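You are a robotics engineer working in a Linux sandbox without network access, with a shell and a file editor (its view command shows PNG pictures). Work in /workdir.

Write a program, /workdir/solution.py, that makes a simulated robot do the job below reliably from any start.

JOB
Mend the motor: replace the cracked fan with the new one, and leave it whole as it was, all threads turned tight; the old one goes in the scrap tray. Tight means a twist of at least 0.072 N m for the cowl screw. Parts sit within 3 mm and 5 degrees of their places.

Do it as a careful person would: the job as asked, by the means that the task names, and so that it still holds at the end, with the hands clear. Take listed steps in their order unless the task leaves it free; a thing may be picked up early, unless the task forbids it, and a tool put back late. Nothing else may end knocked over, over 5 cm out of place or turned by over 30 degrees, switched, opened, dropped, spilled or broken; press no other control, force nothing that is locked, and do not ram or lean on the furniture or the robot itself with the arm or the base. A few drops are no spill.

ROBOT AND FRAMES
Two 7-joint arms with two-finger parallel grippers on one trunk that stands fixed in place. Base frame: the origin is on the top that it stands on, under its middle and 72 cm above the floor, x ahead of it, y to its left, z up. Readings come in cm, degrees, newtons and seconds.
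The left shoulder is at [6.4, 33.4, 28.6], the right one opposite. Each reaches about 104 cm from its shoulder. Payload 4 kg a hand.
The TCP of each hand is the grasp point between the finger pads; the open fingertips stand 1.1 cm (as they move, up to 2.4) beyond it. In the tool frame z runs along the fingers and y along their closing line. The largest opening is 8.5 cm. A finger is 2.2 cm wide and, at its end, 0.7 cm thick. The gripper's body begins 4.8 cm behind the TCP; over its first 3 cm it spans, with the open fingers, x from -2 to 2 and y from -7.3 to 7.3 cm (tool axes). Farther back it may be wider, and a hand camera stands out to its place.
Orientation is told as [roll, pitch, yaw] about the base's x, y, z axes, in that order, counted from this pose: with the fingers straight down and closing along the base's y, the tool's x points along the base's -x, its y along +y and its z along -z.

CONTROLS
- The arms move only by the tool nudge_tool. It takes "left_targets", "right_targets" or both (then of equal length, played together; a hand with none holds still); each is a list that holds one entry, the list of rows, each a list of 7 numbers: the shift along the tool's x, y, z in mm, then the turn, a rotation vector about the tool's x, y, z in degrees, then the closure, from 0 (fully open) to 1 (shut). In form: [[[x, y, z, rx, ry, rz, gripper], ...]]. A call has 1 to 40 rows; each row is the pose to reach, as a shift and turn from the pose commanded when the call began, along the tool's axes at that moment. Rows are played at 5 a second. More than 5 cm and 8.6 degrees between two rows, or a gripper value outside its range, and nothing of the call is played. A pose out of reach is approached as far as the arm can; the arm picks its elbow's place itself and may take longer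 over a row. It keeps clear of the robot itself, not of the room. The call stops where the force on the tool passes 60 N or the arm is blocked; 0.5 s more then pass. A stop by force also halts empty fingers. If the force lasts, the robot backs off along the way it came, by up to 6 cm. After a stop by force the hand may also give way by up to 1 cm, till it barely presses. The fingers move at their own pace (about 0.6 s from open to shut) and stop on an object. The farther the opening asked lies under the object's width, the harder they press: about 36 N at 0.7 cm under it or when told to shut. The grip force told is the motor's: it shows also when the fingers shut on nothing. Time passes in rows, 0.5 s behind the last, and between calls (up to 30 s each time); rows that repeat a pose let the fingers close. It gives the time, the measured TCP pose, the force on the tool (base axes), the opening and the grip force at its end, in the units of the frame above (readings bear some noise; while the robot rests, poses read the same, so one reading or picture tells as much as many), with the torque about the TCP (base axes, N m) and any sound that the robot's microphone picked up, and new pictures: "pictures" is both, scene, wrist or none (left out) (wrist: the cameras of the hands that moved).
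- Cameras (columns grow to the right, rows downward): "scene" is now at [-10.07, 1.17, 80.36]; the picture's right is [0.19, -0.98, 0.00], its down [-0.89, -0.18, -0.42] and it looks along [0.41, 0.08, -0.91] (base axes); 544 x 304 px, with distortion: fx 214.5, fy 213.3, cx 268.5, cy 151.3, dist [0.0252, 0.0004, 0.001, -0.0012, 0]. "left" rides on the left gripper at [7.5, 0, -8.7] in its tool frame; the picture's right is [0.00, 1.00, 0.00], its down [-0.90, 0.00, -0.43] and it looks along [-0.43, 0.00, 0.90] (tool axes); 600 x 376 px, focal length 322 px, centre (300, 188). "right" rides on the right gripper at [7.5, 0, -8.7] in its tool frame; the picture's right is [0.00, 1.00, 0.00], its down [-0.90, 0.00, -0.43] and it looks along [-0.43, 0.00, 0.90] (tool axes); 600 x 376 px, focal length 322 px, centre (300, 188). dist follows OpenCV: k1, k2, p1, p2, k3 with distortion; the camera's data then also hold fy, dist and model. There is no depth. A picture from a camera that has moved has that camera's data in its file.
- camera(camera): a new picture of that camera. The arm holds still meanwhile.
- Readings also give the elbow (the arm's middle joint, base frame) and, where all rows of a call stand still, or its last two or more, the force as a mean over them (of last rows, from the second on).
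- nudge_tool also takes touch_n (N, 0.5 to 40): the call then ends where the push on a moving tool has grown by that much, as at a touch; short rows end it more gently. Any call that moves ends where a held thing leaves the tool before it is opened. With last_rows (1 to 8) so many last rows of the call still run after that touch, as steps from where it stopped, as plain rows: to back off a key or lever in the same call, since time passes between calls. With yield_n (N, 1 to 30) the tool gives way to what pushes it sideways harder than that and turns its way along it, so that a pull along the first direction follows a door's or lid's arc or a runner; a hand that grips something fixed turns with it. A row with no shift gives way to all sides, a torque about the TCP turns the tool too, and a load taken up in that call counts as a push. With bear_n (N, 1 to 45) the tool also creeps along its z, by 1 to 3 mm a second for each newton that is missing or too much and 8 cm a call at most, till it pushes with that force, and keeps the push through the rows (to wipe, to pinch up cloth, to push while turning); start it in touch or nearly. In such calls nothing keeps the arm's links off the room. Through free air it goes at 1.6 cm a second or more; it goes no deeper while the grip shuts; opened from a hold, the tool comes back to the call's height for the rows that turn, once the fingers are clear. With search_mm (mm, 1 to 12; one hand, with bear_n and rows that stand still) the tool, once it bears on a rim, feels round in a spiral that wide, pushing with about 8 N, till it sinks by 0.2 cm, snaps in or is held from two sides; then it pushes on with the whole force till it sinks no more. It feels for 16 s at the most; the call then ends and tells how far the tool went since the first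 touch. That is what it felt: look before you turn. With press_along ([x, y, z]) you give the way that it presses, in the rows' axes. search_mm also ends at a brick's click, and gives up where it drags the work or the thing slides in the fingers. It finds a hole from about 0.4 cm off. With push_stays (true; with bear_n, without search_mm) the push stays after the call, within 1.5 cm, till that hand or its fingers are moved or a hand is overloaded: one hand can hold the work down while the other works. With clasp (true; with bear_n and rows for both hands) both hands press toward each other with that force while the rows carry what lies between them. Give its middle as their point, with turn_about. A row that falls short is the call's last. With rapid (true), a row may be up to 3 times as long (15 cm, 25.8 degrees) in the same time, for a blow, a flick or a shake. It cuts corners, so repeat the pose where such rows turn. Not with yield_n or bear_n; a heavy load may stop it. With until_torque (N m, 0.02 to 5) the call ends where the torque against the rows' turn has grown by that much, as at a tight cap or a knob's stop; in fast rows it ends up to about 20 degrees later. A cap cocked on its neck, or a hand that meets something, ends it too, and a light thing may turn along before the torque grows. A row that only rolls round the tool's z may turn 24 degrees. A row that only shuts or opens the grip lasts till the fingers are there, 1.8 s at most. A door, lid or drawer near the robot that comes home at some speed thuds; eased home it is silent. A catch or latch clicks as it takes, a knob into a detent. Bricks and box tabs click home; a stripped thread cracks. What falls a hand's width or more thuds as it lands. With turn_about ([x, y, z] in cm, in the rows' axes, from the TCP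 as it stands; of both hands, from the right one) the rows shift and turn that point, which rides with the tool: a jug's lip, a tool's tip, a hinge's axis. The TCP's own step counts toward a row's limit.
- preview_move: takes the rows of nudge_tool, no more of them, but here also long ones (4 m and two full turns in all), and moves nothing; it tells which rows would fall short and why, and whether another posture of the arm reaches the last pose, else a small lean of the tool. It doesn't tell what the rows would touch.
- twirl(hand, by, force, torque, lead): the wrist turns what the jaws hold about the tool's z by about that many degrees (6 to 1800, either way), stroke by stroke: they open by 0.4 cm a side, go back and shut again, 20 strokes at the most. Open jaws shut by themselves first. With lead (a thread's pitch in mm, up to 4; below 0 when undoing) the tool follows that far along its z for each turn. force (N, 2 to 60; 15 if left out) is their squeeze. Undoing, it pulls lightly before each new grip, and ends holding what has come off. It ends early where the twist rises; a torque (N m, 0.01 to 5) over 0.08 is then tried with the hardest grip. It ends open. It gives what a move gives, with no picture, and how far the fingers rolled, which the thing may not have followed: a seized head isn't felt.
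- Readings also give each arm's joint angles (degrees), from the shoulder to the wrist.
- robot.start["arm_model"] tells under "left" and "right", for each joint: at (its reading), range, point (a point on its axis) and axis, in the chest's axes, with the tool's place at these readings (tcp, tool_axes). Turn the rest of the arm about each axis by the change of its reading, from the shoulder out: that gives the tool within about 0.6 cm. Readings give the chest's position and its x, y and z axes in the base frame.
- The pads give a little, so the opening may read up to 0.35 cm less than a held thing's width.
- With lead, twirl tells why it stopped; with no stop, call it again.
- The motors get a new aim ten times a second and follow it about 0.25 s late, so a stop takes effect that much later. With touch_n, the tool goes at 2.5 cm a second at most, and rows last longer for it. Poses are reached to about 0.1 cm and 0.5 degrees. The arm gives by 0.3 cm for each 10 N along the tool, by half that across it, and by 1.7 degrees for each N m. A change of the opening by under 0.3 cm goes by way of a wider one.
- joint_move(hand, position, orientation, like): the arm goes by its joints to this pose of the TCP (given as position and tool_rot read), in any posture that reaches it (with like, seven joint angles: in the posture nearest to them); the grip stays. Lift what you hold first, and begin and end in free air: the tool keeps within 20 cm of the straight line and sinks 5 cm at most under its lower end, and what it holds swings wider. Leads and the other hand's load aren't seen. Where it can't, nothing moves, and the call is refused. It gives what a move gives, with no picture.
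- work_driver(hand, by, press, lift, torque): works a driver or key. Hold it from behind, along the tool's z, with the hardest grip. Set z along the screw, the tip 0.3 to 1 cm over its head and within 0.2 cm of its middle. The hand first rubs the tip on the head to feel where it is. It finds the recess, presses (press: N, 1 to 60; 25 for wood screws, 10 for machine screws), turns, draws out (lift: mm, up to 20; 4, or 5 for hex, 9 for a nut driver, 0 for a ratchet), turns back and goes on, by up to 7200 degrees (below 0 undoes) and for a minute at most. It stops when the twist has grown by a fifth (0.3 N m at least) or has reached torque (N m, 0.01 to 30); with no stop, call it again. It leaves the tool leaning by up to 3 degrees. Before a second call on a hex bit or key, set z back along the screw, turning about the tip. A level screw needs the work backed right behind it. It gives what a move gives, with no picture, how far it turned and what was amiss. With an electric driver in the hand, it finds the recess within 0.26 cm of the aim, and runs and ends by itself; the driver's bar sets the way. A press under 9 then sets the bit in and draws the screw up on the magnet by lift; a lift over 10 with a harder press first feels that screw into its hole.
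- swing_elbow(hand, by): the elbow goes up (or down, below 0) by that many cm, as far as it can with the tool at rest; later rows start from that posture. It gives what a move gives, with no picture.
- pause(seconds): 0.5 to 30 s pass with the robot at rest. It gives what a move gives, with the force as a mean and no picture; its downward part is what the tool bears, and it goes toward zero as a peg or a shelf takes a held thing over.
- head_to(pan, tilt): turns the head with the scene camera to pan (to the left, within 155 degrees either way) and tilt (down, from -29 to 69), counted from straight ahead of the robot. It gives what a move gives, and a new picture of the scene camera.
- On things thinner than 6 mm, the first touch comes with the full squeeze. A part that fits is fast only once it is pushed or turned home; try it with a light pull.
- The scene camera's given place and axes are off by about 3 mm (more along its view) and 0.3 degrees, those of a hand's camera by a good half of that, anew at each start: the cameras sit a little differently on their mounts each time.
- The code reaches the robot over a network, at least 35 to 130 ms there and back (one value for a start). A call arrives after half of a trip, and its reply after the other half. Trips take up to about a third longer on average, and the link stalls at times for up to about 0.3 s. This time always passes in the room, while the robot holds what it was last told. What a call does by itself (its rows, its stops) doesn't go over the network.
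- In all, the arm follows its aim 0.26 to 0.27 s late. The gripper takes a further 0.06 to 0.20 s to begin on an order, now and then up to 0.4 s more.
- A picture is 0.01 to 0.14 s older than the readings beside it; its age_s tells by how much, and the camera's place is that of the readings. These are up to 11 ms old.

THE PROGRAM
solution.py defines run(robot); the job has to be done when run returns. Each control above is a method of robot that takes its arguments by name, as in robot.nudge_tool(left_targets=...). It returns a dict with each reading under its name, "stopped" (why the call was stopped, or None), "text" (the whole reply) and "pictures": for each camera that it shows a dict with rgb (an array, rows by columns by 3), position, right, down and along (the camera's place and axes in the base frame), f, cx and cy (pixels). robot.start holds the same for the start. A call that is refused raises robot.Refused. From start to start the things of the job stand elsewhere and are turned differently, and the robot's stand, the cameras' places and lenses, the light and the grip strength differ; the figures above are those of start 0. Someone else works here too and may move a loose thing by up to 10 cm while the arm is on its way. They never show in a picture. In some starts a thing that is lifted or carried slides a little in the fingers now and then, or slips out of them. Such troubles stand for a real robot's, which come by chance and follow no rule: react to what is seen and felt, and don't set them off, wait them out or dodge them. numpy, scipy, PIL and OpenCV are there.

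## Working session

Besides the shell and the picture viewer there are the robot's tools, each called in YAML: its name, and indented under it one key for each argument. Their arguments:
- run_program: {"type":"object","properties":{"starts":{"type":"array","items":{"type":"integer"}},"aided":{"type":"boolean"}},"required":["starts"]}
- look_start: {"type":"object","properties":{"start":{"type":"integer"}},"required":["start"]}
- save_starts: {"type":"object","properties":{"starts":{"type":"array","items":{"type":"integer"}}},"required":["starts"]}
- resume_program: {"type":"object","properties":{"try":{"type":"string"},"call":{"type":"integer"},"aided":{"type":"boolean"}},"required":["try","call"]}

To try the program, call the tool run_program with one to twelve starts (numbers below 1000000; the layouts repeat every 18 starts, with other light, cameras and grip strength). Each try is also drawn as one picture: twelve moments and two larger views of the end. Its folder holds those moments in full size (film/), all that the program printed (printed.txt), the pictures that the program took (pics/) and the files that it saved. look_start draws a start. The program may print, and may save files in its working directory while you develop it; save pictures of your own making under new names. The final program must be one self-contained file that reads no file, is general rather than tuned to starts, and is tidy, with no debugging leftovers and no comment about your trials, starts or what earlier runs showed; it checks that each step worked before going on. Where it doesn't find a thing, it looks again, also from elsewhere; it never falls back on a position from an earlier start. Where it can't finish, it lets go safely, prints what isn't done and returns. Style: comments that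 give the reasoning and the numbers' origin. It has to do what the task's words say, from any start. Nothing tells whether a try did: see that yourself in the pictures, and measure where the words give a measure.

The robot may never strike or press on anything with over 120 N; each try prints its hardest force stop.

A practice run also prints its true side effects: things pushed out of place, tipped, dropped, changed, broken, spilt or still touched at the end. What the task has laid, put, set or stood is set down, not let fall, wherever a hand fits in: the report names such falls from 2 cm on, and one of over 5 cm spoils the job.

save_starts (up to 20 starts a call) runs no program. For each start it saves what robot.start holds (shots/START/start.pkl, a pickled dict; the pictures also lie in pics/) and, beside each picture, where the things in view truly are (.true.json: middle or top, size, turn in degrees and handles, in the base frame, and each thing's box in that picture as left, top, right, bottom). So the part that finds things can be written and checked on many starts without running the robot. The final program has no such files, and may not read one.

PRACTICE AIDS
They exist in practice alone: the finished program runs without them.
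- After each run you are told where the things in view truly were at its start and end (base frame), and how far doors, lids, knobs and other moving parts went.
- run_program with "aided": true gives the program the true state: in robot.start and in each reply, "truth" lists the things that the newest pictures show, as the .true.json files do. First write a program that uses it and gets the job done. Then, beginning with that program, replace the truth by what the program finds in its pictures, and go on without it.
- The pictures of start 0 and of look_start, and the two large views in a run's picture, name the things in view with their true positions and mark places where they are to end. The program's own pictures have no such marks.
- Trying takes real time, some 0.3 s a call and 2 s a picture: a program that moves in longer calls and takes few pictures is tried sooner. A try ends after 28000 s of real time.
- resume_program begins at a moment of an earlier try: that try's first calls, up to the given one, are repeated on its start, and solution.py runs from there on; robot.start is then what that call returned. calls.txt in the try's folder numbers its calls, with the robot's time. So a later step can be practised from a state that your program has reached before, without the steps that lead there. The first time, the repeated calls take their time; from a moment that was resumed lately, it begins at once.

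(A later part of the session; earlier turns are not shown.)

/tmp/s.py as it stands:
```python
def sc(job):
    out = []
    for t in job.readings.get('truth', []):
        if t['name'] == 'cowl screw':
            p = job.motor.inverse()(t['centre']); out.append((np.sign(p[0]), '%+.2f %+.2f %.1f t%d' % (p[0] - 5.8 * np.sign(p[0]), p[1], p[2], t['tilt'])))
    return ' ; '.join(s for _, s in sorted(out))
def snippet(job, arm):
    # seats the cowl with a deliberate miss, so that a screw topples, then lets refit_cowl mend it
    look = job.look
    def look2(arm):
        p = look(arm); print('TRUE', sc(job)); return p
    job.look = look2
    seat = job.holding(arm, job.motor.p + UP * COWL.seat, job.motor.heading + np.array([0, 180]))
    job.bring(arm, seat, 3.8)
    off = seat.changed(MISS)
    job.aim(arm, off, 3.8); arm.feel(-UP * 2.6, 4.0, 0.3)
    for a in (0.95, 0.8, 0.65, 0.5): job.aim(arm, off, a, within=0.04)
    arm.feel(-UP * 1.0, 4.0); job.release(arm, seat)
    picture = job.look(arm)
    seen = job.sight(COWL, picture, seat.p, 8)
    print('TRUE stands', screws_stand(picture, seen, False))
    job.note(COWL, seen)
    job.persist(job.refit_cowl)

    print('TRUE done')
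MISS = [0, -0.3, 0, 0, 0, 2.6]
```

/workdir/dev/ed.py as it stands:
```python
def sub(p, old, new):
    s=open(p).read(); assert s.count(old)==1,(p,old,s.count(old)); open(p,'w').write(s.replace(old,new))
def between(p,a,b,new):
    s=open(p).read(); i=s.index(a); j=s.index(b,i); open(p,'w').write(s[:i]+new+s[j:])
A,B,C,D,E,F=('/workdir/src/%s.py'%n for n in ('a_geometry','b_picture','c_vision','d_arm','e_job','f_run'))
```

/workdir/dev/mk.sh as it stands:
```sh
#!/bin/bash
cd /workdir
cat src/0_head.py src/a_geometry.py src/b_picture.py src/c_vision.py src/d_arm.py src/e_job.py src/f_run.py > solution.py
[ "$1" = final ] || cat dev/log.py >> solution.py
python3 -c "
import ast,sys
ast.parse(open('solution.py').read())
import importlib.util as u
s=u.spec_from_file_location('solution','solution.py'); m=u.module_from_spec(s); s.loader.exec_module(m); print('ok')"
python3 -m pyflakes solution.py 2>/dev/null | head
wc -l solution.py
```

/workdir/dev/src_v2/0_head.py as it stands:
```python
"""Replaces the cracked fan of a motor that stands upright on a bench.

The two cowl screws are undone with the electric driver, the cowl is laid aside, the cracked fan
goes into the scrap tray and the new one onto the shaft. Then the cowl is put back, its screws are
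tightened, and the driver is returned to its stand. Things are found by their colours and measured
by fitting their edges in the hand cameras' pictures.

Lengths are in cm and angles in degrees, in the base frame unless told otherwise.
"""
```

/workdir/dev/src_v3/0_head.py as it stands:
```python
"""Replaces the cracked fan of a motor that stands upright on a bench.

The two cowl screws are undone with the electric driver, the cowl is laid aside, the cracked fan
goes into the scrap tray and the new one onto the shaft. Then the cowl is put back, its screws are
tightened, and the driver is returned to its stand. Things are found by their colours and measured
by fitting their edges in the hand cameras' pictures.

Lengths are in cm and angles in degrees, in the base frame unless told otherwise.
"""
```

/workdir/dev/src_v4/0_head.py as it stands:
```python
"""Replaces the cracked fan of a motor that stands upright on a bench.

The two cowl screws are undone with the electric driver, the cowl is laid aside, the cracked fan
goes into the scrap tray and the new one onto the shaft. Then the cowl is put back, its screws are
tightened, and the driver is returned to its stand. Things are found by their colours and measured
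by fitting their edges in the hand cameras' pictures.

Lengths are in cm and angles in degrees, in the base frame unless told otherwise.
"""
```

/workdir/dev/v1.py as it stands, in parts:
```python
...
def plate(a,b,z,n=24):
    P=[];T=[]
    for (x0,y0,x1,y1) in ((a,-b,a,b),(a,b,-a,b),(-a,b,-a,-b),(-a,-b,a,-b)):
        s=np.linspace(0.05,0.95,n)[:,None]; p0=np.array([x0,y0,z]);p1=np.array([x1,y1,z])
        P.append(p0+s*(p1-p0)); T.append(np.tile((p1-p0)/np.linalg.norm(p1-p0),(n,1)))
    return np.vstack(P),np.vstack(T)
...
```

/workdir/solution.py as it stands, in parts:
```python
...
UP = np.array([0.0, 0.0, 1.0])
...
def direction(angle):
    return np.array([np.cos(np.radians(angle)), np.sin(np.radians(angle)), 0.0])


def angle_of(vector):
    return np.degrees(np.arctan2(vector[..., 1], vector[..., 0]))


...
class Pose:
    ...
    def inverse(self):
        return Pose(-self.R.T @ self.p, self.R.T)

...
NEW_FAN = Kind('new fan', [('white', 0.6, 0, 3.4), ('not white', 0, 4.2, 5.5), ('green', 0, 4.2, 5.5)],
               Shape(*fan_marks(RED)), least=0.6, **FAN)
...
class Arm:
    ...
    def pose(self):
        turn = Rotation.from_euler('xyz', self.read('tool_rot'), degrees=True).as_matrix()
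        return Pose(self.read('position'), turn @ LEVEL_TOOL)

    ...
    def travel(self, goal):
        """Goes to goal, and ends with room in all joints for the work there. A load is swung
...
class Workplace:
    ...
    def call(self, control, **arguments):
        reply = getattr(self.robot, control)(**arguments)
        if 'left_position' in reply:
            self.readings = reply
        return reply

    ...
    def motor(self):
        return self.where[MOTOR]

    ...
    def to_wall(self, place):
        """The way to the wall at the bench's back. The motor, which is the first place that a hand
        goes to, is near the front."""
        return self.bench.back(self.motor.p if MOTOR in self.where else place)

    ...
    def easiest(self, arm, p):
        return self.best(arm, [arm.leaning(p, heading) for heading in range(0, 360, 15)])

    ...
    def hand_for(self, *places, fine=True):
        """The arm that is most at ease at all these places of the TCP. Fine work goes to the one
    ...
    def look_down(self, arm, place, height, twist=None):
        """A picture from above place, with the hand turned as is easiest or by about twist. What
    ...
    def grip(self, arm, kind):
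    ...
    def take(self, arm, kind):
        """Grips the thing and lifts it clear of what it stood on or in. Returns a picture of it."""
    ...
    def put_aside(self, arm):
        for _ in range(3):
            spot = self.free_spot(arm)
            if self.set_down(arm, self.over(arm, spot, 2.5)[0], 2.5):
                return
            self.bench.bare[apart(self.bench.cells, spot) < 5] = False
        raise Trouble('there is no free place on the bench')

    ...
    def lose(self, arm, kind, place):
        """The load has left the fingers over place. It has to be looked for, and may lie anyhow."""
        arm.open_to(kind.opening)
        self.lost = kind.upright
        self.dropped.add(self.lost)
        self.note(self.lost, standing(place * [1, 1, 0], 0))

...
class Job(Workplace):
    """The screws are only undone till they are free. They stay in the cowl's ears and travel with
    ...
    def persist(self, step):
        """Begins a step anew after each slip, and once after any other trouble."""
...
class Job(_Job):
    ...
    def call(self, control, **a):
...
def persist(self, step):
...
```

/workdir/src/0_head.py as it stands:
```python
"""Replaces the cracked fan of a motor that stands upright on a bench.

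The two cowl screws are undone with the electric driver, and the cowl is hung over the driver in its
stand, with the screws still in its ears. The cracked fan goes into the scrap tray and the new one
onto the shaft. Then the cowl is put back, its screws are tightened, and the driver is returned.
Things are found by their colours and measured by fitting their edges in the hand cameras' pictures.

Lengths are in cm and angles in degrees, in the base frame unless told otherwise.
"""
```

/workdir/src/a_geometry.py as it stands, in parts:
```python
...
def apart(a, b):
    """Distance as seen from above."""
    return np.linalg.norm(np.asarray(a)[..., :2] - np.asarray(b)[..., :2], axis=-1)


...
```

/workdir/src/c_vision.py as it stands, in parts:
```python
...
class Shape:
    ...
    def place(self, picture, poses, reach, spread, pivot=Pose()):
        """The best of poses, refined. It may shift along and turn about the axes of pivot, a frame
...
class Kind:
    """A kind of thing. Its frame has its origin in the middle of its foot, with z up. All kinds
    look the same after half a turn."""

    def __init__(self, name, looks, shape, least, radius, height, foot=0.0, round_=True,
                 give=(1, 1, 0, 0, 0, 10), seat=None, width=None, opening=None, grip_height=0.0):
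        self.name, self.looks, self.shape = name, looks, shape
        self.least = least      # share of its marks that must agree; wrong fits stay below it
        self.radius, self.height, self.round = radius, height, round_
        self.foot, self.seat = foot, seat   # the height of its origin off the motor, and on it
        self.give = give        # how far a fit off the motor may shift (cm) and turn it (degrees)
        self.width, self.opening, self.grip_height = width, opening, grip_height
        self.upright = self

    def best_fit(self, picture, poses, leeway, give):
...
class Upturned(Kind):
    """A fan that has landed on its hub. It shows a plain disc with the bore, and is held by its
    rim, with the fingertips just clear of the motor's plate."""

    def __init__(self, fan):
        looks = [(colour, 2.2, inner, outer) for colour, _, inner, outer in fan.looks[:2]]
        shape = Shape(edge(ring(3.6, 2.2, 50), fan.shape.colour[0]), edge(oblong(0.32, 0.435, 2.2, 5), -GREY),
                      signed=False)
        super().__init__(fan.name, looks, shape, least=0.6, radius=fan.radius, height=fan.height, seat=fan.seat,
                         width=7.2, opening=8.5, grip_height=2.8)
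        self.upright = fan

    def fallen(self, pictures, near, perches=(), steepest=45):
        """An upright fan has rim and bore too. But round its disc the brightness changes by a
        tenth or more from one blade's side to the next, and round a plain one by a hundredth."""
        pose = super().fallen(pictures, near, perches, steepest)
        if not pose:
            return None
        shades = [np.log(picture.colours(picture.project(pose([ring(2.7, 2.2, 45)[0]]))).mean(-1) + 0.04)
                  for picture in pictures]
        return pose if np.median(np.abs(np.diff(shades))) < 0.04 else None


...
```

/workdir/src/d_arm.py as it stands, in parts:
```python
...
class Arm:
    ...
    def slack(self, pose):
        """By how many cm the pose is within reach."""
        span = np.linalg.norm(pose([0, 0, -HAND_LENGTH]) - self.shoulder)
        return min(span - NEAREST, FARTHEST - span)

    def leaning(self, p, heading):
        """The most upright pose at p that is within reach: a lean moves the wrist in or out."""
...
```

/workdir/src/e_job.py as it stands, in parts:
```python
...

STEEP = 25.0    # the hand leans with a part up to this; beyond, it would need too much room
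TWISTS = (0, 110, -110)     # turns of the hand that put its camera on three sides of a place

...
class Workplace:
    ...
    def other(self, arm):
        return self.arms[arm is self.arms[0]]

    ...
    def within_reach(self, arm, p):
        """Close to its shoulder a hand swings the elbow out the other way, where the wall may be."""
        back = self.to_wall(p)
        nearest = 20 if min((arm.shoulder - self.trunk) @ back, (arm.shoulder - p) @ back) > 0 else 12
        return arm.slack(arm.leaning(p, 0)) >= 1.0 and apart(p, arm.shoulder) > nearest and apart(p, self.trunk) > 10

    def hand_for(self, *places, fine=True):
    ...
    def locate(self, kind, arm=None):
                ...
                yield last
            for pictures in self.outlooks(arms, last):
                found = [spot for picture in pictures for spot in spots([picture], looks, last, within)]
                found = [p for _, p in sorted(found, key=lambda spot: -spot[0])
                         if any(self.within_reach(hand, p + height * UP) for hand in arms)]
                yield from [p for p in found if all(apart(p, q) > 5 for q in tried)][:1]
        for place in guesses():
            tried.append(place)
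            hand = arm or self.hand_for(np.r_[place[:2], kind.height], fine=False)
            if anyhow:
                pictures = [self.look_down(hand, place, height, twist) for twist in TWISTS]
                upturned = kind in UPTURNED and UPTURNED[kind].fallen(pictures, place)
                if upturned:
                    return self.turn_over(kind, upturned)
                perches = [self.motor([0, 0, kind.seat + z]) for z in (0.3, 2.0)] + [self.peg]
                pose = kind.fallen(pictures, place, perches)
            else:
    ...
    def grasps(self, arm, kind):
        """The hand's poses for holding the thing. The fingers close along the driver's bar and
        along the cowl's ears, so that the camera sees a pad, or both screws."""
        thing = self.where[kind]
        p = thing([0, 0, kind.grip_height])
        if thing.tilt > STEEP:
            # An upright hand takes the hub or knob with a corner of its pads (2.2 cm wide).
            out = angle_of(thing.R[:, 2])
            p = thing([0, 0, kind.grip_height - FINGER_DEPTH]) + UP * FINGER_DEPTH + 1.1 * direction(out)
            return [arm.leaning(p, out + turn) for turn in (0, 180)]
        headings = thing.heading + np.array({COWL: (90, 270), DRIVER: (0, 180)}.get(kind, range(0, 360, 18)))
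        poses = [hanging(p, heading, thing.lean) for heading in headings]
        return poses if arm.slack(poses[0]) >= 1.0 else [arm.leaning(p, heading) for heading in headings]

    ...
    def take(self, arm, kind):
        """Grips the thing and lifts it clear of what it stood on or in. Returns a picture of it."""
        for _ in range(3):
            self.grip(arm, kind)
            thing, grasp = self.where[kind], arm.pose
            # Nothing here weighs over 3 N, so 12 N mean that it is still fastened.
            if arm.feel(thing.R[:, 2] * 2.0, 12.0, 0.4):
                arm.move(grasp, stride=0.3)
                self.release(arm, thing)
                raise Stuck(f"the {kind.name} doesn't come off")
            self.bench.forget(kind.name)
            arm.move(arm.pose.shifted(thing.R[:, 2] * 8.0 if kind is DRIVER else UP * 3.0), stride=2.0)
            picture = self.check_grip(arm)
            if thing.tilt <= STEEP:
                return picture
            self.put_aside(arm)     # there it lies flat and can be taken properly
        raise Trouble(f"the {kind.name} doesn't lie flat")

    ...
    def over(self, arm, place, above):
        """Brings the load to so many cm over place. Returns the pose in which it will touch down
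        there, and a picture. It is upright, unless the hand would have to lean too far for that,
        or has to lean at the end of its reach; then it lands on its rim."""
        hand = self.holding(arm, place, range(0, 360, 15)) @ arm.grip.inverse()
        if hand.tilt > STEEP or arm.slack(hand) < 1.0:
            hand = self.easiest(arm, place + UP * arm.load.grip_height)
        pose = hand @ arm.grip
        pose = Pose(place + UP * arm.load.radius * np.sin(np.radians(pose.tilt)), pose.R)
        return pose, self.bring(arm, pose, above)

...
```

View /workdir/runs/055_start253/film.png

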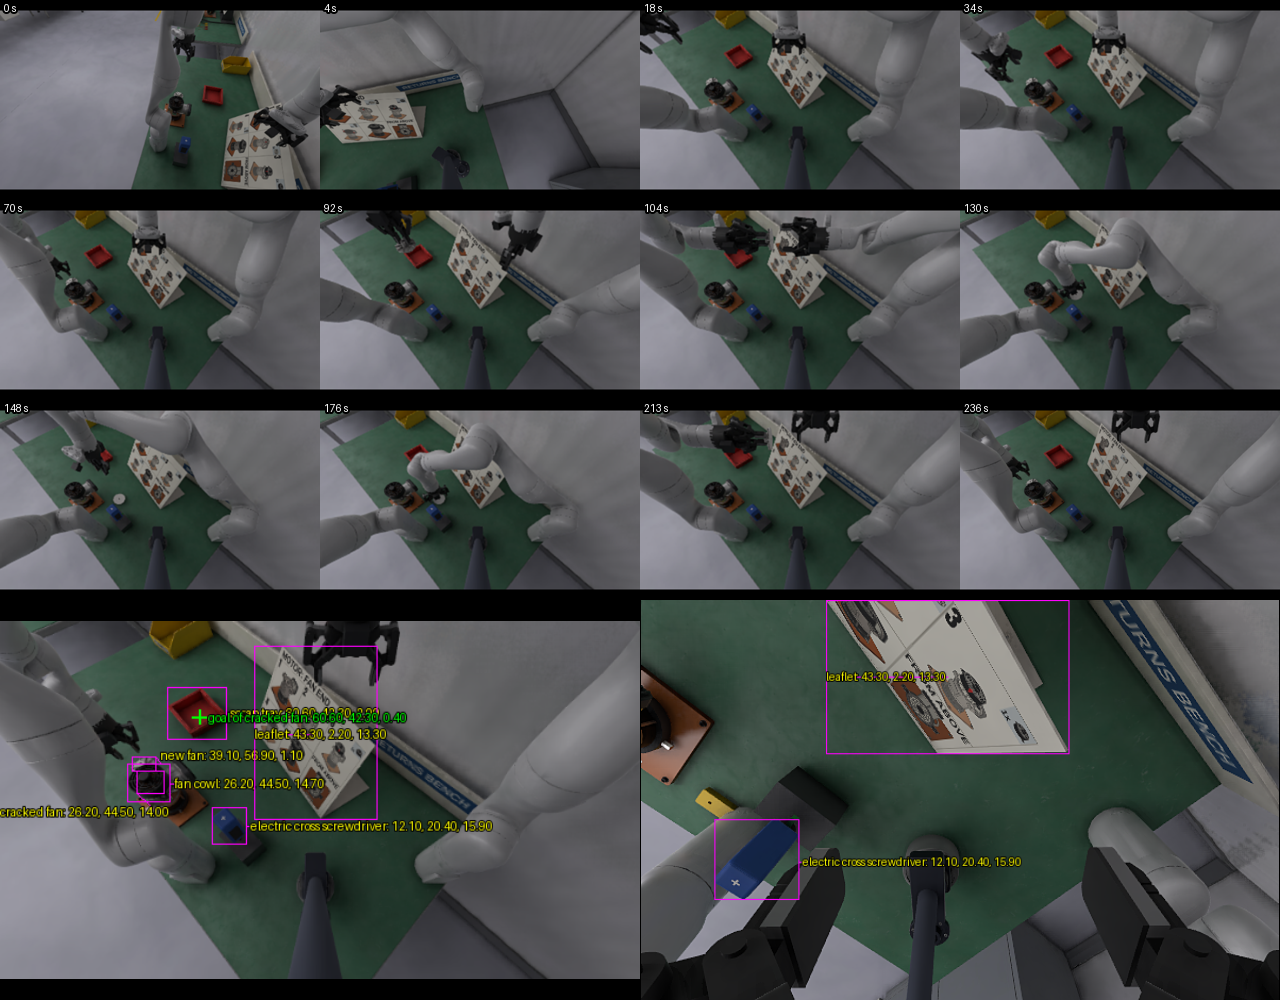

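```bash
cd /workdir; sed -n '42,130p' runs/052_start230/log.txt | cut -c1-190; grep -l "held thing left" runs/0[2-5]*/log.txt | while read f; do grep -B1 "held thing left" $f | grep -o "row [0-9]* (.* hand).*\[.*\] \[" | sed "s/: the held.*now th//" | sed "s|^|$f |"; done | cut -c6-120
```

```text
 16 144s l stow_driver<loosen_screws [12.  20.5 28.3] q [ 10 -29 -26 127 -13  79 -77]
    find driver near [12.  20.5]: [11.93 20.47  0.75] h44.8 l[ 1.42 -0.09] #1.00 (3.9s)
== remove_cowl
 17 153s l approach<grip<take<remove_cowl [26.  44.4 23.4] q [ 40 -15  58 128  15  61  55]
    on_motor cowl: [ 0.01 -0.05 12.46] h-0.0 l[-0.86 -0.05] #0.77
    shut 2.80
    stop: stopped in row 7 (left hand): the held thing left the tool; the commanded pose is now the  [26.17 44.51 20.42] [ 0.4 -1.1  0.3]
The cowl slipped out of the fingers; picking it up again.
 18 170s l look_down<locate<after_slip<after_slip [26.2 44.6 28. ] q [ 18 -12  39 120   8  70 -12]
 19 174s l look_down<locate<after_slip<after_slip [26.2 44.5 28. ] q [  3 -10  27 120   5  69 -88]
 20 180s l look_down<locate<after_slip<after_slip [26.2 44.4 28.1] q [ 42 -20  53 120  16  73  55]
    fallen cowl near [26.2 44.5]: [26.19 44.53 12.4 ] h44.9 l[-0.58 -0.12] #0.70 (87.0s)
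  TRUE ([26.2, 44.6, 14.7], 0) | est [26.2 44.6 14.7] 1 [([30.3, 48.6, 13.0], 0), ([22.1, 40.4, 13.0], 0)]
 21 211s l approach<grip<take<remove_cowl [26.1 44.6 23.4] q [ 42 -16  60 128  15  61  54]
    shut 2.80
    stop: stopped in row 5 (left hand): the force on the tool changed by as much as was asked; the c [26.19 44.62 18.92] [0.6 0.1 0. ]
 22 227s l approach<grip<take<take_driver<loosen_screws<remove_cowl [12.  20.  27.8] q [ 13 -26 -29 127 -12  77 -81]
    find driver near [11.9 20.5]: [11.94 20.43  0.74] h45.3 l[ 1.26 -0.12] #0.72,1.00 (4.0s)
    shut 4.29
 23 243s l check_grip<take<take_driver<loosen_screws<remove_cowl [11.9 19.7 29.4] q [ 13 -27 -28 124 -12  81 -81]
    held driver: [ 0.06 -0.04 -0.06] h-0.2 l[ 0.15 -0.17] #0.95
    stand [-27.02  -6.98   0.8 ] h-0.0 l[0. 0.]
    way (np.False_, np.int64(-1))
 24 250s l check_grip<bring<onto_screw<undo<loosen_screws<remove_cowl [30.2 48.6 35.6] q [  0  -4  31 101   2  83 -15]
    held driver: [-0.01 -0.03  0.04] h-0.1 l[-0.04  0.01] #0.95
    bear 6.0 x5 tip [ 5.67 -0.08 13.6 ]
    bear 12.0 x3 tip [ 5.91 -0.01 13.54]
    bear 12.0 x30 tip [ 6.3  -0.21 13.47]
 25 272s l check_grip<bring<onto_screw<undo<loosen_screws<remove_cowl [30.2 48.6 35.4] q [  0  -4  30 102   2  83 -15]
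    held driver: [-0.59  0.19  0.12] h-0.4 l[0.52 1.78] #0.95
    bear 6.0 x5 tip [ 5.71 -0.05 13.49]
    bear 12.0 x3 tip [ 5.8  -0.23 13.56]
    bear 12.0 x30 tip [ 6.11 -0.31 13.55]
 26 293s l check_grip<bring<onto_screw<undo<loosen_screws<remove_cowl [22.  40.4 35.3] q [  7 -23  19 114   7  86  -5]
    held driver: [-0.37  0.18  0.08] h-0.4 l[0.57 1.72] #0.95
    bear 6.0 x5 tip [-5.89  0.03 13.54]
    bear 12.0 x3 tip [-5.69 -0.11 13.62]
    bear 12.0 x30 tip [-5.6  -0.22 13.48]
 27 312s l check_grip<bring<onto_screw<undo<loosen_screws<remove_cowl [21.8 40.4 35.2] q [  6 -24  18 115   7  85  -5]
    held driver: [ 0.01  0.01 -0.  ] h-0.5 l[0.07 0.05] #0.96
    bear 6.0 x5 tip [-5.79 -0.01 13.59]
    bear 12.0 x3 tip [-5.79 -0.01 13.59]
    bear 12.0 x30 tip [-5.79  0.02 13.59]
 28 335s l check_grip<bring<stow_driver<loosen_screws<remove_cowl [11.8 20.4 29.2] q [ -6 -36 -33 126 -16  84 -66]
    held driver: [-0.06  0.03 -0.04] h0.4 l[-0.01  0.09] #0.96
    stand [-27.    -6.96   0.8 ] h-0.0 l[0. 0.]
    stop: stopped in row 19 (left hand): the force on the tool changed by as much as was asked; the  [11.9  20.35 19.28] [-0.6 -0.1 -3. ]
 29 349s l stow_driver<loosen_screws<remove_cowl [11.9 20.4 28.2] q [ -6 -36 -34 127 -17  82 -66]
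    find driver near [12.  20.5]: [12.01 20.34  0.8 ] h45.4 l[ 0.45 -0.86] #1.00 (3.5s)
 30 358s l approach<grip<take<remove_cowl [26.2 44.6 23.6] q [ 25 -10  48 127   8  60  64]
    on_motor cowl: [ 0.09 -0.04 12.43] h-0.1 l[-0.71  0.02] #0.75
    shut 2.81
The cowl slipped out of the fingers; picking it up again.
    !! nudge_tool ['heard: thud']
 31 378s l look_down<locate<after_slip<after_slip [26.1 44.4 28. ] q [  8 -11  31 120   6  69  -9]
 32 382s l look_down<locate<after_slip<after_slip [26.1 44.4 28. ] q [ -6 -10  20 120   4  69 -85]
 33 389s l look_down<locate<after_slip<after_slip [26.1 44.4 28. ] q [ 26 -15  44 120  11  70  64]
    fallen cowl near [26.1 44.4]: [26.19 44.31 12.65] h43.0 l[ 0.97 -0.97] #0.70 (83.9s)
  TRUE ([26.2, 44.3, 14.9], 2) | est [26.2 44.3 15. ] 1 [([34.6, 44.4, 1.7], 180), ([22.1, 40.4, 13.0], 0)]
 34 420s l approach<grip<take<remove_cowl [26.1 44.2 23.7] q [ 25 -12  46 128  10  60  62]
    shut 2.79
 35 430s l check_grip<take<remove_cowl [26.  44.1 23.6] q [ 24 -12  45 128  10  59  62]
    held cowl: [ 0.1   0.1  -0.02] h-0.0 l[ 1.48 -1.35] #0.76,0.66
    screws stand None
 36 434s l check_grip<right_screws<remove_cowl [26.  44.1 23.6] q [ 40 -17  56 128  16  61  53]
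    held cowl: [-0.    0.02 -0.01] h-0.1 l[ 0.52 -0.09] #0.66
    screws stand None
 37 438s l check_grip<right_screws<remove_cowl [26.  44.  23.6] q [ 51 -22  60 128  22  64  44]
    held cowl: [0.   0.01 0.01] h-0.0 l[ 0.19 -0.03] #0.65
    screws stand None
 38 441s l check_grip<right_screws<remove_cowl [26.  44.  23.6] q [ 57 -26  61 128  26  66  38]
    held cowl: [ 0.   -0.03  0.  ] h-0.0 l[0.04 0.06] #0.64
 39 446s l check_grip<bring<hang_up<remove_cowl [11.7 20.4 30. ] q [ 72 -25   7 126   0  78  40]
    held cowl: [ 0.04 -0.01  0.04] h0.1 l[0.09 0.04] #0.65
    stop: stopped in row 10 (left hand): the force on the tool changed by as much as was asked; the  [11.8  20.46 25.69] [ 0.2 -0.2 -0.5]
 40 458s l hang_up<remove_cowl [11.8 20.4 31.8] q [ 71 -25   6 122   0  82  40]
    peg [11.76 20.43 19.6 ] h164.8 l[ 1.19 -0.67] #0.72
== scrap_old_fan
 41 466s l approach<grip<take<scrap_old_fan [26.1 44.4 21.5] q [ 21  -7  47 130   7  55  -6]
    on_motor cracked fan: [ 0.   -0.01 12.96] h-0.2 l[-0.18  0.27] #0.71
    shut 2.42
DROP cracked fan from [26.2 44.5 14.4] rel motor [ 0.  -0.  14.4]
The cracked fan slipped out of the fingers; picking it up again.
 42 478s l look_down<locate<after_slip<after_slip [26.1 44.5 28. ] q [ 23 -14  42 120  10  70 -14]
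 43 482s l look_down<locate<after_slip<after_slip [26.3 44.5 28. ] q [  4 -10  29 120   5  69 -88]
 44 489s l look_down<locate<after_slip<after_slip [26.1 44.6 28. ] q [ 47 -23  55 121  19  74  51]
    fallen cracked fan near [26.2 44.5]: [26.12 44.49 12.97] h45.8 l[-0.2   0.19] #0.66 (6.7s)
  TRUE ([26.1, 44.5, 14.0], 0) | est [26.1 44.5 14.1] 0 []
 45 500s l approach<grip<take<scrap_old_fan [26.1 44.5 21.7] q [ 25  -7  50 129   7  56  -7]
022_start2/log.txt row 15 (left hand)e [10.8  16.49 27.97] [
027_start42/log.txt row 8 (left hand)e  [26.11 44.49 18.45] [
027_start42/log.txt row 12 (left hand)e [52.77 44.21 27.95] [
027_start43/log.txt row 1 (right hand)e [-9.09 17.02  9.4 ] [
036_start26/log.txt row 6 (left hand): the force on the tool changed by as much as was asked; the c [44.74 19.21 18
036_start26/log.txt row 7 (left hand)e  [44.85 19.1  20.74] [
041_start26/log.txt row 1 (left hand)e  [44.38 19.45 19.77] [
044_start206/log.txt row 8 (left hand)e  [37.39  4.24 16.68] [
051_start218/log.txt row 7 (left hand)e  [28.45 16.32  6.36] [
052_start230/log.txt row 7 (left hand)e  [26.17 44.51 20.42] [
052_start234/log.txt row 8 (left hand)e  [28.65  2.81 22.26] [
053_start80/log.txt row 10 (right hand) [21.65 23.51  6.16] [
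```

```bash
cd /workdir; cat > dev/drops.py <<'E'

# dev only: drops the new fan near the motor again and again
def _run(robot):
    job = Job(robot)
    job.persist(job.survey)
    rng = np.random.default_rng(int(robot.start['pictures']['scene']['rgb'].sum()))
    back = job.to_wall(job.motor.p)
    def drop():
        arm = job.hand_for(job.motor.p + UP * 17, job.where[NEW_FAN].p + UP * 4)
        job.take(arm, NEW_FAN)
        p = job.motor.p + rng.uniform(5.5, 8.5) * direction(angle_of(back) + rng.uniform(-110, 110)) + UP * 23
        arm.travel(job.easiest(arm, p))
        job.lose(arm, NEW_FAN, arm.pose(arm.grip.p)); job.call('pause', seconds=1.5)
        job.look_down(arm, job.motor.p, 45); t = job.T['new fan']
        print('DROP', job.motor.inverse()(t['centre']).round(1), t.get('tilt'), end=' ')
        if t['centre'][2] < -5: raise SystemExit
    def last():
        arm = job.hand_for(job.where[NEW_FAN].p + UP * 4); job.take(arm, NEW_FAN); job.put_aside(arm)
    try:
        for i in range(4): job.persist(drop)
        job.persist(last)
    except SystemExit: print('off the bench')
    except Trouble as e: print('FAILED', e)
    print('end')
E
dev/mk.sh; cat dev/drops.py >> solution.py; sed -i "s/^    print('\\\\n'.join(\[l\[:200\]/    print('\\\\n'.join([l[:60] if 'DROP' in l else l[:200]/" solution.py; grep -n "l\[:60\]" solution.py | cut -c1-80
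```

```text
ok
1765 solution.py
1762:    print('\n'.join([l[:60] if 'DROP' in l else l[:200] for l in L[:-1] if 
```

run_program:
  starts: [260,261,262,263,264,266]
  aided: true

```text
start 260: the program ran to its end; ended at 1182 s after 362 calls; force stops 0; side effects: none; picture: runs/056_start260/film.png
truly, at the start (base frame, cm): new fan middle [34.0, -2.7, 1.1], turned -106.0 degrees; fan cowl middle [44.5, 19.1, 14.7], turned 45.0 degrees; cowl screw middle [40.4, 15.0, 12.5], turned 45.0 degrees; cracked fan middle [44.5, 19.1, 14.0], turned 45.0 degrees; scrap tray top [21.0, 23.5, 0.4], turned -60.0 degrees; scrap tray middle [21.0, 23.5, 2.0], turned 30.0 degrees; electric cross screwdriver middle [58.6, 43.2, 15.9], turned 45.0 degrees
truly, at the end (base frame, cm): new fan middle [25.5, 35.0, 3.5], turned -81.0 degrees; fan cowl middle [44.5, 19.1, 14.7], turned 45.0 degrees; cracked fan middle [44.5, 19.1, 14.0], turned 45.0 degrees; scrap tray top [21.0, 23.5, 0.4], turned -60.0 degrees; electric cross screwdriver middle [58.6, 43.2, 15.9], turned 45.0 degrees; way bar (green end pushed in: it drives in; red: o middle [58.3, 43.5, 10.8], slid to -0.5 (shut -0.5, open 0.5)
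truly, parts that move: electric cross screwdriver shaft turns from 0 (shut) to 360 (open) degrees: -0 at the start, -0 to -0 on the way, -0 at the end; way bar (green end pushed in: it drives in; red: o slides from -5 (shut) to 5 (open) mm: -5 at the start, -5 to -5 on the way, -5 at the end
DROP [15.  22.8  1.1] 180 == drop
DROP [17.2 11.1  1.1] 0 == drop
DROP [-13.1   7.5   1.1] 180 == drop
DROP [-2.2 24.7  3.5] 53 == last
Trying again, as the right arm doesn't get there.
FAILED the new fan is nowhere to be seen in a way that it can be taken
end

start 261: the program ran to its end; ended at 686 s after 168 calls; force stops 0; side effects: none; picture: runs/056_start261/film.png
truly, at the start (base frame, cm): new fan middle [33.2, 59.3, 1.1], turned 84.0 degrees; fan cowl middle [26.2, 44.5, 14.7], turned -135.0 degrees; cowl screw middle [30.3, 48.6, 12.5], turned -135.0 degrees; cracked fan middle [26.2, 44.5, 14.0], turned -135.0 degrees; scrap tray top [52.7, 35.4, 0.4], turned 134.0 degrees; leaflet middle [34.4, 3.1, 13.3], turned -149.0 degrees; electric cross screwdriver middle [12.1, 20.4, 15.9], turned -135.0 degrees; scrap tray middle [52.7, 35.4, 2.0], turned -136.0 degrees
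truly, at the end (base frame, cm): new fan middle [15.3, 31.7, 3.6], turned 103.0 degrees; fan cowl middle [26.2, 44.5, 14.7], turned -135.0 degrees; cracked fan middle [26.2, 44.5, 14.0], turned -135.0 degrees; scrap tray top [52.7, 35.4, 0.4], turned 134.0 degrees; leaflet middle [34.4, 3.1, 13.3], turned -149.0 degrees; electric cross screwdriver middle [12.1, 20.4, 15.9], turned -135.0 degrees
truly, parts that move: electric cross screwdriver shaft turns from 0 (shut) to 360 (open) degrees: -0 at the start, -0 to -0 on the way, -0 at the end; way bar (green end pushed in: it drives in; red: o slides from -5 (shut) to 5 (open) mm: -5 at the start, -5 to -5 on the way, -5 at the end
DROP [-16.8  -1.4   3.6] 90 == drop
Trying again, as the right arm was stopped (stopped in row 10 (right hand): the arm was blocked (upper arm on something outside); the commanded pose is now the measured one).
FAILED the new fan is nowhere to be seen in a way that it can be taken
end

start 262: the program ran to its end; ended at 106 s after 39 calls; force stops 0; side effects: ret fan on the floor; picture: runs/056_start262/film.png
truly, at the start (base frame, cm): new fan middle [35.7, -12.7, 1.1], turned 56.0 degrees; fan cowl middle [19.8, 5.7, 14.7], turned 135.0 degrees; cowl screw middle [23.9, 1.6, 12.5], turned 135.0 degrees; cracked fan middle [19.8, 5.7, 14.0], turned 135.0 degrees; scrap tray top [28.6, -27.7, 0.4], turned 41.0 degrees; scrap tray middle [28.6, -27.7, 2.0], turned 131.0 degrees
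truly, at the end (base frame, cm): fan cowl middle [19.8, 5.7, 14.7], turned 135.0 degrees; cowl screw middle [23.9, 1.6, 12.5], turned 135.0 degrees; cowl screw middle [15.7, 9.8, 12.5], turned 135.0 degrees; cracked fan middle [19.8, 5.7, 14.0], turned 135.0 degrees; scrap tray top [28.6, -27.7, 0.4], turned 41.0 degrees; electric cross screwdriver middle [-4.3, 19.7, 15.9], turned 135.0 degrees; yellow cowls bin middle [31.1, -70.7, 4.5], turned 137.0 degrees; way bar (green end pushed in: it drives in; red: o middle [-4.6, 19.4, 10.8], slid to -0.5 (shut -0.5, open 0.5)
truly, parts that move: electric cross screwdriver shaft turns from 0 (shut) to 360 (open) degrees: -0 at the start, -0 to -0 on the way, -0 at the end; way bar (green end pushed in: it drives in; red: o slides from -5 (shut) to 5 (open) mm: -5 at the start, -5 to -5 on the way, -5 at the end
DROP [-434.2 -190.9  -68.4] 90 off the bench
end

start 263: the program ran to its end; ended at 110 s after 36 calls; force stops 0; side effects: ret fan on the floor; picture: runs/056_start263/film.png
truly, at the start (base frame, cm): new fan middle [28.8, -1.8, 1.1], turned -170.0 degrees; fan cowl middle [16.3, 9.2, 14.7], turned 135.0 degrees; cracked fan middle [16.3, 9.2, 14.0], turned 135.0 degrees; scrap tray top [18.8, -20.3, 0.4], turned 65.0 degrees; scrap tray middle [18.8, -20.3, 2.0], turned 155.0 degrees
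truly, at the end (base frame, cm): fan cowl middle [16.3, 9.2, 14.7], turned 135.0 degrees; cowl screw middle [20.4, 5.1, 12.5], turned 135.0 degrees; cowl screw middle [12.2, 13.3, 12.5], turned 135.0 degrees; cracked fan middle [16.3, 9.2, 14.0], turned 135.0 degrees; scrap tray top [18.8, -20.3, 0.4], turned 65.0 degrees; electric cross screwdriver middle [-7.9, 23.3, 15.9], turned 135.0 degrees; scrap tray middle [18.8, -20.3, 2.0], turned 155.0 degrees; way bar (green end pushed in: it drives in; red: o middle [-8.2, 22.9, 10.8], slid to -0.5 (shut -0.5, open 0.5)
truly, parts that move: way bar (green end pushed in: it drives in; red: o slides from -5 (shut) to 5 (open) mm: -5 at the start, -5 to -5 on the way, -5 at the end; electric cross screwdriver shaft turns from 0 (shut) to 360 (open) degrees: -0 at the start, -0 to -0 on the way, -0 at the end
DROP [165.2  56.7 -70.9] 180 off the bench
end

start 264: the program ran to its end; ended at 463 s after 179 calls; force stops 0; side effects: none; picture: runs/056_start264/film.png
truly, at the start (base frame, cm): new fan middle [24.0, -4.7, 1.1], turned 85.0 degrees; fan cowl middle [16.3, 9.2, 14.7], turned 135.0 degrees; cracked fan middle [16.3, 9.2, 14.0], turned 135.0 degrees; scrap tray top [33.1, -20.5, 0.4], turned 22.0 degrees; scrap tray middle [33.1, -20.5, 2.0], turned 112.0 degrees
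truly, at the end (base frame, cm): new fan middle [31.1, -1.0, 1.1], turned 75.0 degrees; fan cowl middle [16.3, 9.2, 14.7], turned 135.0 degrees; cracked fan middle [16.3, 9.2, 14.0], turned 135.0 degrees; scrap tray top [33.1, -20.5, 0.4], turned 22.0 degrees; scrap tray middle [33.1, -20.5, 2.0], turned 112.0 degrees; yellow cowls bin middle [27.6, -67.2, 4.5], turned 137.0 degrees
truly, parts that move: way bar (green end pushed in: it drives in; red: o slides from -5 (shut) to 5 (open) mm: -5 at the start, -5 to -5 on the way, -5 at the end; electric cross screwdriver shaft turns from 0 (shut) to 360 (open) degrees: -0 at the start, -0 to -0 on the way, -0 at the end
DROP [10.6  7.7  1.1] 180 == drop
DROP [-10.4   2.2   1.7] 11 == drop
DROP [-8.3 11.8  1.1] 0 == drop
DROP [-22.4  -3.6   1.1] 0 == last
end

start 266: the program ran to its end; ended at 157 s after 58 calls; force stops 0; side effects: none; picture: runs/056_start266/film.png
truly, at the start (base frame, cm): new fan middle [45.3, 63.2, 1.1], turned 22.0 degrees; fan cowl middle [26.2, 44.5, 14.7], turned -135.0 degrees; cowl screw middle [30.3, 48.6, 12.5], turned -135.0 degrees; cracked fan middle [26.2, 44.5, 14.0], turned -135.0 degrees; scrap tray top [59.8, 38.1, 0.4], turned 130.0 degrees; leaflet middle [36.2, 15.2, 13.3], turned -127.0 degrees; electric cross screwdriver middle [12.1, 20.4, 15.9], turned -135.0 degrees
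truly, at the end (base frame, cm): new fan middle [37.8, 36.0, 1.5], turned 98.0 degrees; fan cowl middle [26.2, 44.5, 14.7], turned -135.0 degrees; cracked fan middle [26.2, 44.5, 14.0], turned -135.0 degrees; leaflet middle [36.2, 15.2, 13.3], turned -127.0 degrees; scrap tray middle [59.8, 38.1, 2.0], turned -140.0 degrees; electric cross screwdriver middle [12.1, 20.4, 15.9], turned -135.0 degrees
truly, parts that move: electric cross screwdriver shaft turns from 0 (shut) to 360 (open) degrees: -0 at the start, -0 to -0 on the way, -0 at the end; way bar (green end pushed in: it drives in; red: o slides from -5 (shut) to 5 (open) mm: -5 at the start, -5 to -5 on the way, -5 at the end
DROP [  2.2 -14.3   1.5] 155 == drop
Trying again, as the left arm was stopped (stopped in row 9 (left hand): the force on the tool changed by as much as was asked; the commanded pose now lies on the row's line, as far along as the tool 
FAILED the left arm was stopped (stopped in row 9 (left hand): the force on the tool changed by as much as was asked; the commanded pose now lies on the row's line, as far along as the tool got)
end
```

```bash
cd /workdir; sed -n '/DROP/,$p' runs/056_start261/log.txt | grep -v "^  File\|^    [a-z].*(.*)$\|~~\|\^\^" | cut -c1-170 | head -60; echo ======; sed -n '/DROP/,$p' runs/056_start266/log.txt | cut -c1-170 | head -24; echo ======; sed -n '/== last/,$p' runs/056_start260/log.txt | cut -c1-170 | head -30
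```

```text
DROP [-16.8  -1.4   3.6] 90 == drop
    elbow up [-100.  -10.   40.   92.    7.   95.   -9.]
    !! swing_elbow ['left hand out of reach, approached as far as the arm can: row 1']
 14 107s r look_down<locate [19.2 40.6 27.9] q [ 82  58  13  21 -12  86   2]
 15 111s r look_down<locate [19.3 40.7 28.1] q [80 58  4 20 -4 86 81]
 16 118s r look_down<locate [19.3 40.6 28. ] q [ 83  58  22  21 -20  87 -76]
    !! nudge_tool ['right hand out of reach, approached as far as the arm can: row 11 (row 11: the arm would meet the other arm; short by 0.3 cm and 2.0 degrees)']
    !! nudge_tool ['right hand out of reach, approached as far as the arm can: row 2 (row 2: the arm would meet the other arm; short by 0.8 cm and 6.0 degrees)']
 17 152s r look_down<locate [16.6 33.4 31.4] q [ 84  53  15  22 -13  99 -27]
    !! nudge_tool ['right hand out of reach, approached as far as the arm can: row 2 (row 2: the arm would meet the other arm; short by 0.2 cm and 9.0 degrees)']
    !! nudge_tool ['right hand out of reach, approached as far as the arm can: row 2 (row 2: the arm would meet the other arm; short by 0.1 cm and 9.0 degrees)']
 18 154s r look_down<locate [16.6 33.4 31.4] q [ 84  53  15  22 -13  99 -27]
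 19 157s r look_down<locate [15.6 31.1 31.5] q [ 85  52  20  23 -17 103 -76]
 20 195s l look_down<from_above<outlooks<guesses<locate [19.2 40.9 40.3] q [-59 -23 -14 105  -5  97  16]
 21 198s r look_down<locate [25.2  6.4 31.2] q [78 18 20 84 -6 79  6]
 22 201s r look_down<locate [24.6  6.6 31.5] q [70 18  7 84 -2 78 82]
 23 208s r look_down<locate [24.7  6.7 31.3] q [ 90  20  36  84 -12  80 -68]
 24 241s l look_down<from_above<outlooks<guesses<locate [19.2 40.5 39.9] q [-91 -29 -26 106 -12 100 -45]
    !! nudge_tool ['right hand out of reach, approached as far as the arm can: row 9 (row 9: the arm would meet the other arm; short by 3.0 cm and 7.0 degrees)']
 25 248s r look_down<locate [14.2 23.1 31.5] q [ 92  34  22  59 -13  86 -42]
    !! nudge_tool ['right hand out of reach, approached as far as the arm can: row 3 (row 3: the arm would meet the other arm; short by 0.7 cm and 7.0 degrees)']
 26 254s r look_down<locate [13.8 23.8 31.5] q [ 56  58 -93  55  66 107 -75]
    !! nudge_tool ['right hand out of reach, approached as far as the arm can: row 1 (row 1: the arm would meet the other arm; short by 0.8 cm and 0.0 degrees)']
    !! nudge_tool ['right hand out of reach, approached as far as the arm can: row 1 (row 1: the arm would meet the other arm; short by 0.7 cm and 2.0 degrees)']
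 27 256s r look_down<locate [13.8 23.8 31.5] q [ 56  58 -93  55  66 107 -75]
    !! nudge_tool ['right hand out of reach, approached as far as the arm can: row 1 (row 1: the arm would meet the other arm; short by 0.9 cm and 0.0 degrees)']
    stop: stopped in row 10 (right hand): the arm was blocked (upper arm on something outside); the  [19.62 -1.43 39.09] [-0.5 -0.1  0.3]
Trying again, as the right arm was stopped (stopped in row 10 (right hand): the arm was blocked (upper arm on something outside); the commanded pose is now the measured o
    straightened right [60.  4. -7. 85.  1. 91. -1.]
 28 302s r look_down<locate [19.2 40.9 28.3] q [79 59 -6 18  5 88 -1]
 29 306s r look_down<locate [19.2 40.6 27.8] q [ 77  57 -14  22  13  85  77]
 30 312s r look_down<locate [19.3 40.7 28. ] q [ 80  58   2  20  -1  86 -80]
    !! nudge_tool ['right hand out of reach, approached as far as the arm can: row 7 (row 7: the arm would meet the other arm; short by 1.3 cm and 6.0 degrees)']
 31 344s r look_down<locate [14.2 37.1 31.5] q [ 83  53  -1  23   1  92 -57]
    !! nudge_tool ['right hand out of reach, approached as far as the arm can: row 2 (row 2: the arm would meet the other arm; short by 0.4 cm and 9.0 degrees)']
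 32 345s r look_down<locate [14.1 37.1 31.4] q [ 83  53  -1  23   1  92 -58]
    !! nudge_tool ['right hand out of reach, approached as far as the arm can: row 1 (row 1: the arm would meet the other arm; short by 0.7 cm and 2.0 degrees)']
 33 346s r look_down<locate [14.1 37.1 31.4] q [ 83  53  -1  23   1  92 -58]
    !! nudge_tool ['right hand out of reach, approached as far as the arm can: row 1 (row 1: the arm would meet the other arm; short by 0.6 cm and 2.0 degrees)']
 34 374s l look_down<from_above<outlooks<guesses<locate [-17.4  47.   42. ] q [-105   -8   37   92    5   95   -8]
    !! nudge_tool ['right hand out of reach, approached as far as the arm can: row 6 (row 6: the arm would meet the other arm; short by 0.9 cm and 7.0 degrees)']
    !! nudge_tool ['right hand out of reach, approached as far as the arm can: row 1 (row 1: the arm would meet the other arm; short by 0.3 cm and 2.0 degrees)']
 35 378s r look_down<locate [16.2 34.4 31.5] q [ 81  53  -4  22   3  97 -30]
    !! nudge_tool ['right hand out of reach, approached as far as the arm can: row 2 (row 2: the arm would meet the other arm; short by 0.2 cm and 9.0 degrees)']
    !! nudge_tool ['right hand out of reach, approached as far as the arm can: row 2 (row 2: the arm would meet the other arm; short by 0.2 cm and 9.0 degrees)']
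 36 380s r look_down<locate [16.2 34.4 31.6] q [ 81  53  -4  22   3  97 -30]
 37 385s r look_down<locate [18.2 31.7 28.1] q [ 80  55   2  24  -1 100 -80]
 38 422s l look_down<from_above<outlooks<guesses<locate [19.2 40.7 39.8] q [-88 -28 -25 106 -12 100 -47]
 39 425s r look_down<locate [25.1  6.5 31.6] q [62 18 -3 83  0 79  0]
 40 429s r look_down<locate [25.3  6.7 31.3] q [ 51  20 -19  83   6  79  75]
 41 435s r look_down<locate [25.3  6.7 31.4] q [ 71  18  10  84  -3  78 -77]
 42 471s l look_down<from_above<outlooks<guesses<locate [19.2 40.6 40. ] q [-30 -22   0 106   0  96  80]
 43 475s l look_down<locate [32.3 42.7 28. ] q [-40  -1 -18 113  -1  68   1]
 44 479s l look_down<locate [32.2 42.6 28. ] q [-39  -2 -18 113   0  68 -79]
 45 485s l look_down<locate [32.2 42.6 28.1] q [-33  -2 -12 113   0  68  80]
 46 517s s look_round<outlooks<guesses<locate
 47 519s s look_round<outlooks<guesses<locate
 48 521s s look_round<outlooks<guesses<locate
 49 525s l look_down<locate [37.7 45.7 27.9] q [-35   7 -15 104   2  69  -2]
 50 529s l look_down<locate [37.7 45.7 28.1] q [-28   7  -6 105   1  69 -80]
======
DROP [  2.2 -14.3   1.5] 155 == drop
 14  95s l look_down<locate [31.6 40.6 28. ] q [  6  -4  21 116   2  68  -3]
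 15  99s l look_down<locate [31.5 40.7 28.1] q [  0  -4  17 115   1  69 -81]
 16 106s l look_down<locate [31.6 40.8 28. ] q [  8  -5  24 116   2  68  78]
    fallen new fan* near [31.5 40.7]: [38.14 35.81  0.72] h101.1 l[-12.13 -21.75] #0.96 (2.9s)
    upturned: True (2.9s)
    stop: stopped in row 9 (left hand): the force on the tool changed by as much as was asked; the c [37.07 36.5  13.23] [0.1 0.7 0.9]
Trying again, as the left arm was stopped (stopped in row 9 (left hand): the force on the tool changed by as much as was asked; the commanded pose now lies on the row's l
 17 128s l look_down<locate [31.5 40.8 28.1] q [  8  -5  23 116   2  68  -2]
 18 132s l look_down<locate [31.6 40.7 27.9] q [  2  -4  18 116   1  68 -82]
 19 139s l look_down<locate [31.5 40.7 27.9] q [ 10  -5  25 116   2  68  77]
    fallen new fan* near [31.5 40.7]: [38.11 35.8   0.66] h102.3 l[-12.42 -21.45] #0.97 (3.4s)
    upturned: True (3.4s)
    stop: stopped in row 9 (left hand): the force on the tool changed by as much as was asked; the c [37.2  36.5  13.24] [0.4 0.  1.8]
 line 1197, in take
    self.grip(arm, kind)
    ~~~~~~~~~^^^^^^^^^^^
  File "solution.py", line 1181, in grip
    grasp = self.approach(arm, kind)
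  File "solution.py", line 1162, in approach
    arm.travel(planned.shifted(above))
    ~~~~~~~~~~^^^^^^^^^^^^^^^^^^^^^^^^
  File "solution.py", line 862, in travel
    self.cross(goal)
======
DROP [-2.2 24.7  3.5] 53 == last
 52 580s r look_down<locate [38.2 23.5 27.7] q [ 62  54   8  25  -7 101   2]
 53 584s r look_down<locate [37.9 23.4 28. ] q [ 60  54  -3  27   3 100  79]
 54 591s r look_down<locate [37.8 23.5 28.1] q [ 65  53  20  28 -16 100 -75]
    fallen new fan* near [37.9 23.5]: None #0.29 (14.9s)
    upturned: False (14.9s)
    fallen new fan near [37.9 23.5]: None #0.24 (60.9s)
    !! nudge_tool ['right hand out of reach, approached as far as the arm can: row 12 (row 12: the arm would meet the other arm; short by 2.0 cm and 5.0 degrees)']
 55 624s r look_down<locate [14.3 30.8 31.5] q [ 85  50  10  28  -9 100 -40]
    !! nudge_tool ['right hand out of reach, approached as far as the arm can: row 2 (row 2: the arm would meet the other arm; short by 0.6 cm and 9.0 degrees)']
 56 625s r look_down<locate [14.3 30.8 31.5] q [ 85  50  10  28  -9 100 -40]
    !! nudge_tool ['right hand out of reach, approached as far as the arm can: row 1 (row 1: the arm would meet the other arm; short by 0.5 cm and 2.0 degrees)']
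 57 626s r look_down<locate [14.3 30.8 31.5] q [ 85  50  10  28  -9 100 -40]
    fallen new fan* near [ 6.4 33. ]: None #0.40 (14.4s)
    upturned: False (14.4s)
    fallen new fan near [ 6.4 33. ]: None #0.00 (16.5s)
 58 663s l look_down<from_above<outlooks<guesses<locate [38.2 23.5 39.9] q [56  2 42 88 -1 90  2]
 59 670s r look_down<locate [23.7 35.1 31.4] q [77 54 10 20 -9 95  2]
 60 674s r look_down<locate [23.4 34.9 31.4] q [76 54  1 21 -1 94 80]
 61 680s r look_down<locate [23.3 35.  31.5] q [ 78  53  16  22 -14  94 -77]
    fallen new fan* near [23.4 35. ]: None #0.40 (16.0s)
    upturned: False (16.0s)
    fallen new fan near [23.4 35. ]: None #0.38 (18.0s)
 62 716s l look_down<from_above<outlooks<guesses<locate [38.  23.6 39.8] q [ 41   2  26  88  -1  90 -78]
 63 723s l look_down<from_above<outlooks<guesses<locate [37.8 23.5 40. ] q [33  2 18 88 -1 91 82]
 64 725s s look_round<outlooks<guesses<locate
 65 727s s look_round<outlooks<guesses<locate
 66 729s s look_round<outlooks<guesses<locate
 67 733s l look_down<locate [45.5 25.1 28. ] q [37 16 34 96 -9 72 10]
 68 737s l look_down<locate [45.2 24.9 28. ] q [ 51  18  52  96 -15  72 -64]
```

```bash
cd /workdir; cat > dev/p.py <<'E'
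from ed import *
sub(E, '''        return arm.slack(arm.leaning(p, 0)) >= 1.0 and apart(p, arm.shoulder) > nearest and apart(p, self.trunk) > 10
''', '''        return (arm.slack(arm.leaning(p, 0)) >= 1.0 and apart(p, arm.shoulder) > nearest
                and apart(p, self.trunk) > 10 and apart(p, self.other(arm).shoulder) > 18)
''')
sub(E, '''self.hand_for(np.r_[place[:2], kind.height], fine=False)''', '''self.hand_for(place + UP * (height if anyhow else kind.height), fine=False)''')
sub(E, '''STEEP = 25.0    # the hand leans with a part up to this; beyond, it would need too much room
''', '')
sub(C, '''    look the same after half a turn."""

''', '''    look the same after half a turn."""

    STEEP = 25.0    # the hand leans with a part up to this; beyond, it would need too much room

''')
sub(C, '''    rim, with the fingertips just clear of the motor's plate."""

''', '''    rim, with the fingertips just clear of the motor's plate."""

    STEEP = 10.0    # an upright hand holds a leaning rim as well

''')
sub(E, "if thing.tilt > STEEP:", "if thing.tilt > kind.STEEP:")
sub(E, "if thing.tilt <= STEEP:", "if thing.tilt <= kind.STEEP:")
sub(E, "if hand.tilt > STEEP or", "if hand.tilt > Kind.STEEP + 3 or")
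E
python3 dev/p.py; grep -n "STEEP" src/*.py; dev/mk.sh; cp -r src dev/src_v5
```

```text
src/c_vision.py:203:    STEEP = 25.0    # the hand leans with a part up to this; beyond, it would need too much room
src/c_vision.py:292:    STEEP = 10.0    # an upright hand holds a leaning rim as well
src/e_job.py:258:        if thing.tilt > kind.STEEP:
src/e_job.py:319:            if thing.tilt <= kind.STEEP:
src/e_job.py:354:        if hand.tilt > Kind.STEEP + 3 or arm.slack(hand) < 1.0:
ok
1769 solution.py
```

```bash
cd /workdir; cat > dev/p.py <<'E'
from ed import *
sub(E, "Kind.STEEP + 3", "Kind.STEEP")
sub(C, "    STEEP = 25.0 ", "    STEEP = 28.0 ")
sub(C, "    STEEP = 10.0    # an upright hand holds a leaning rim as well", "    STEEP = 10.0    # tipped onto its blades it leans by 25 degrees; an upright hand holds that too")
E
python3 dev/p.py; dev/mk.sh
```

```text
ok
1769 solution.py
```

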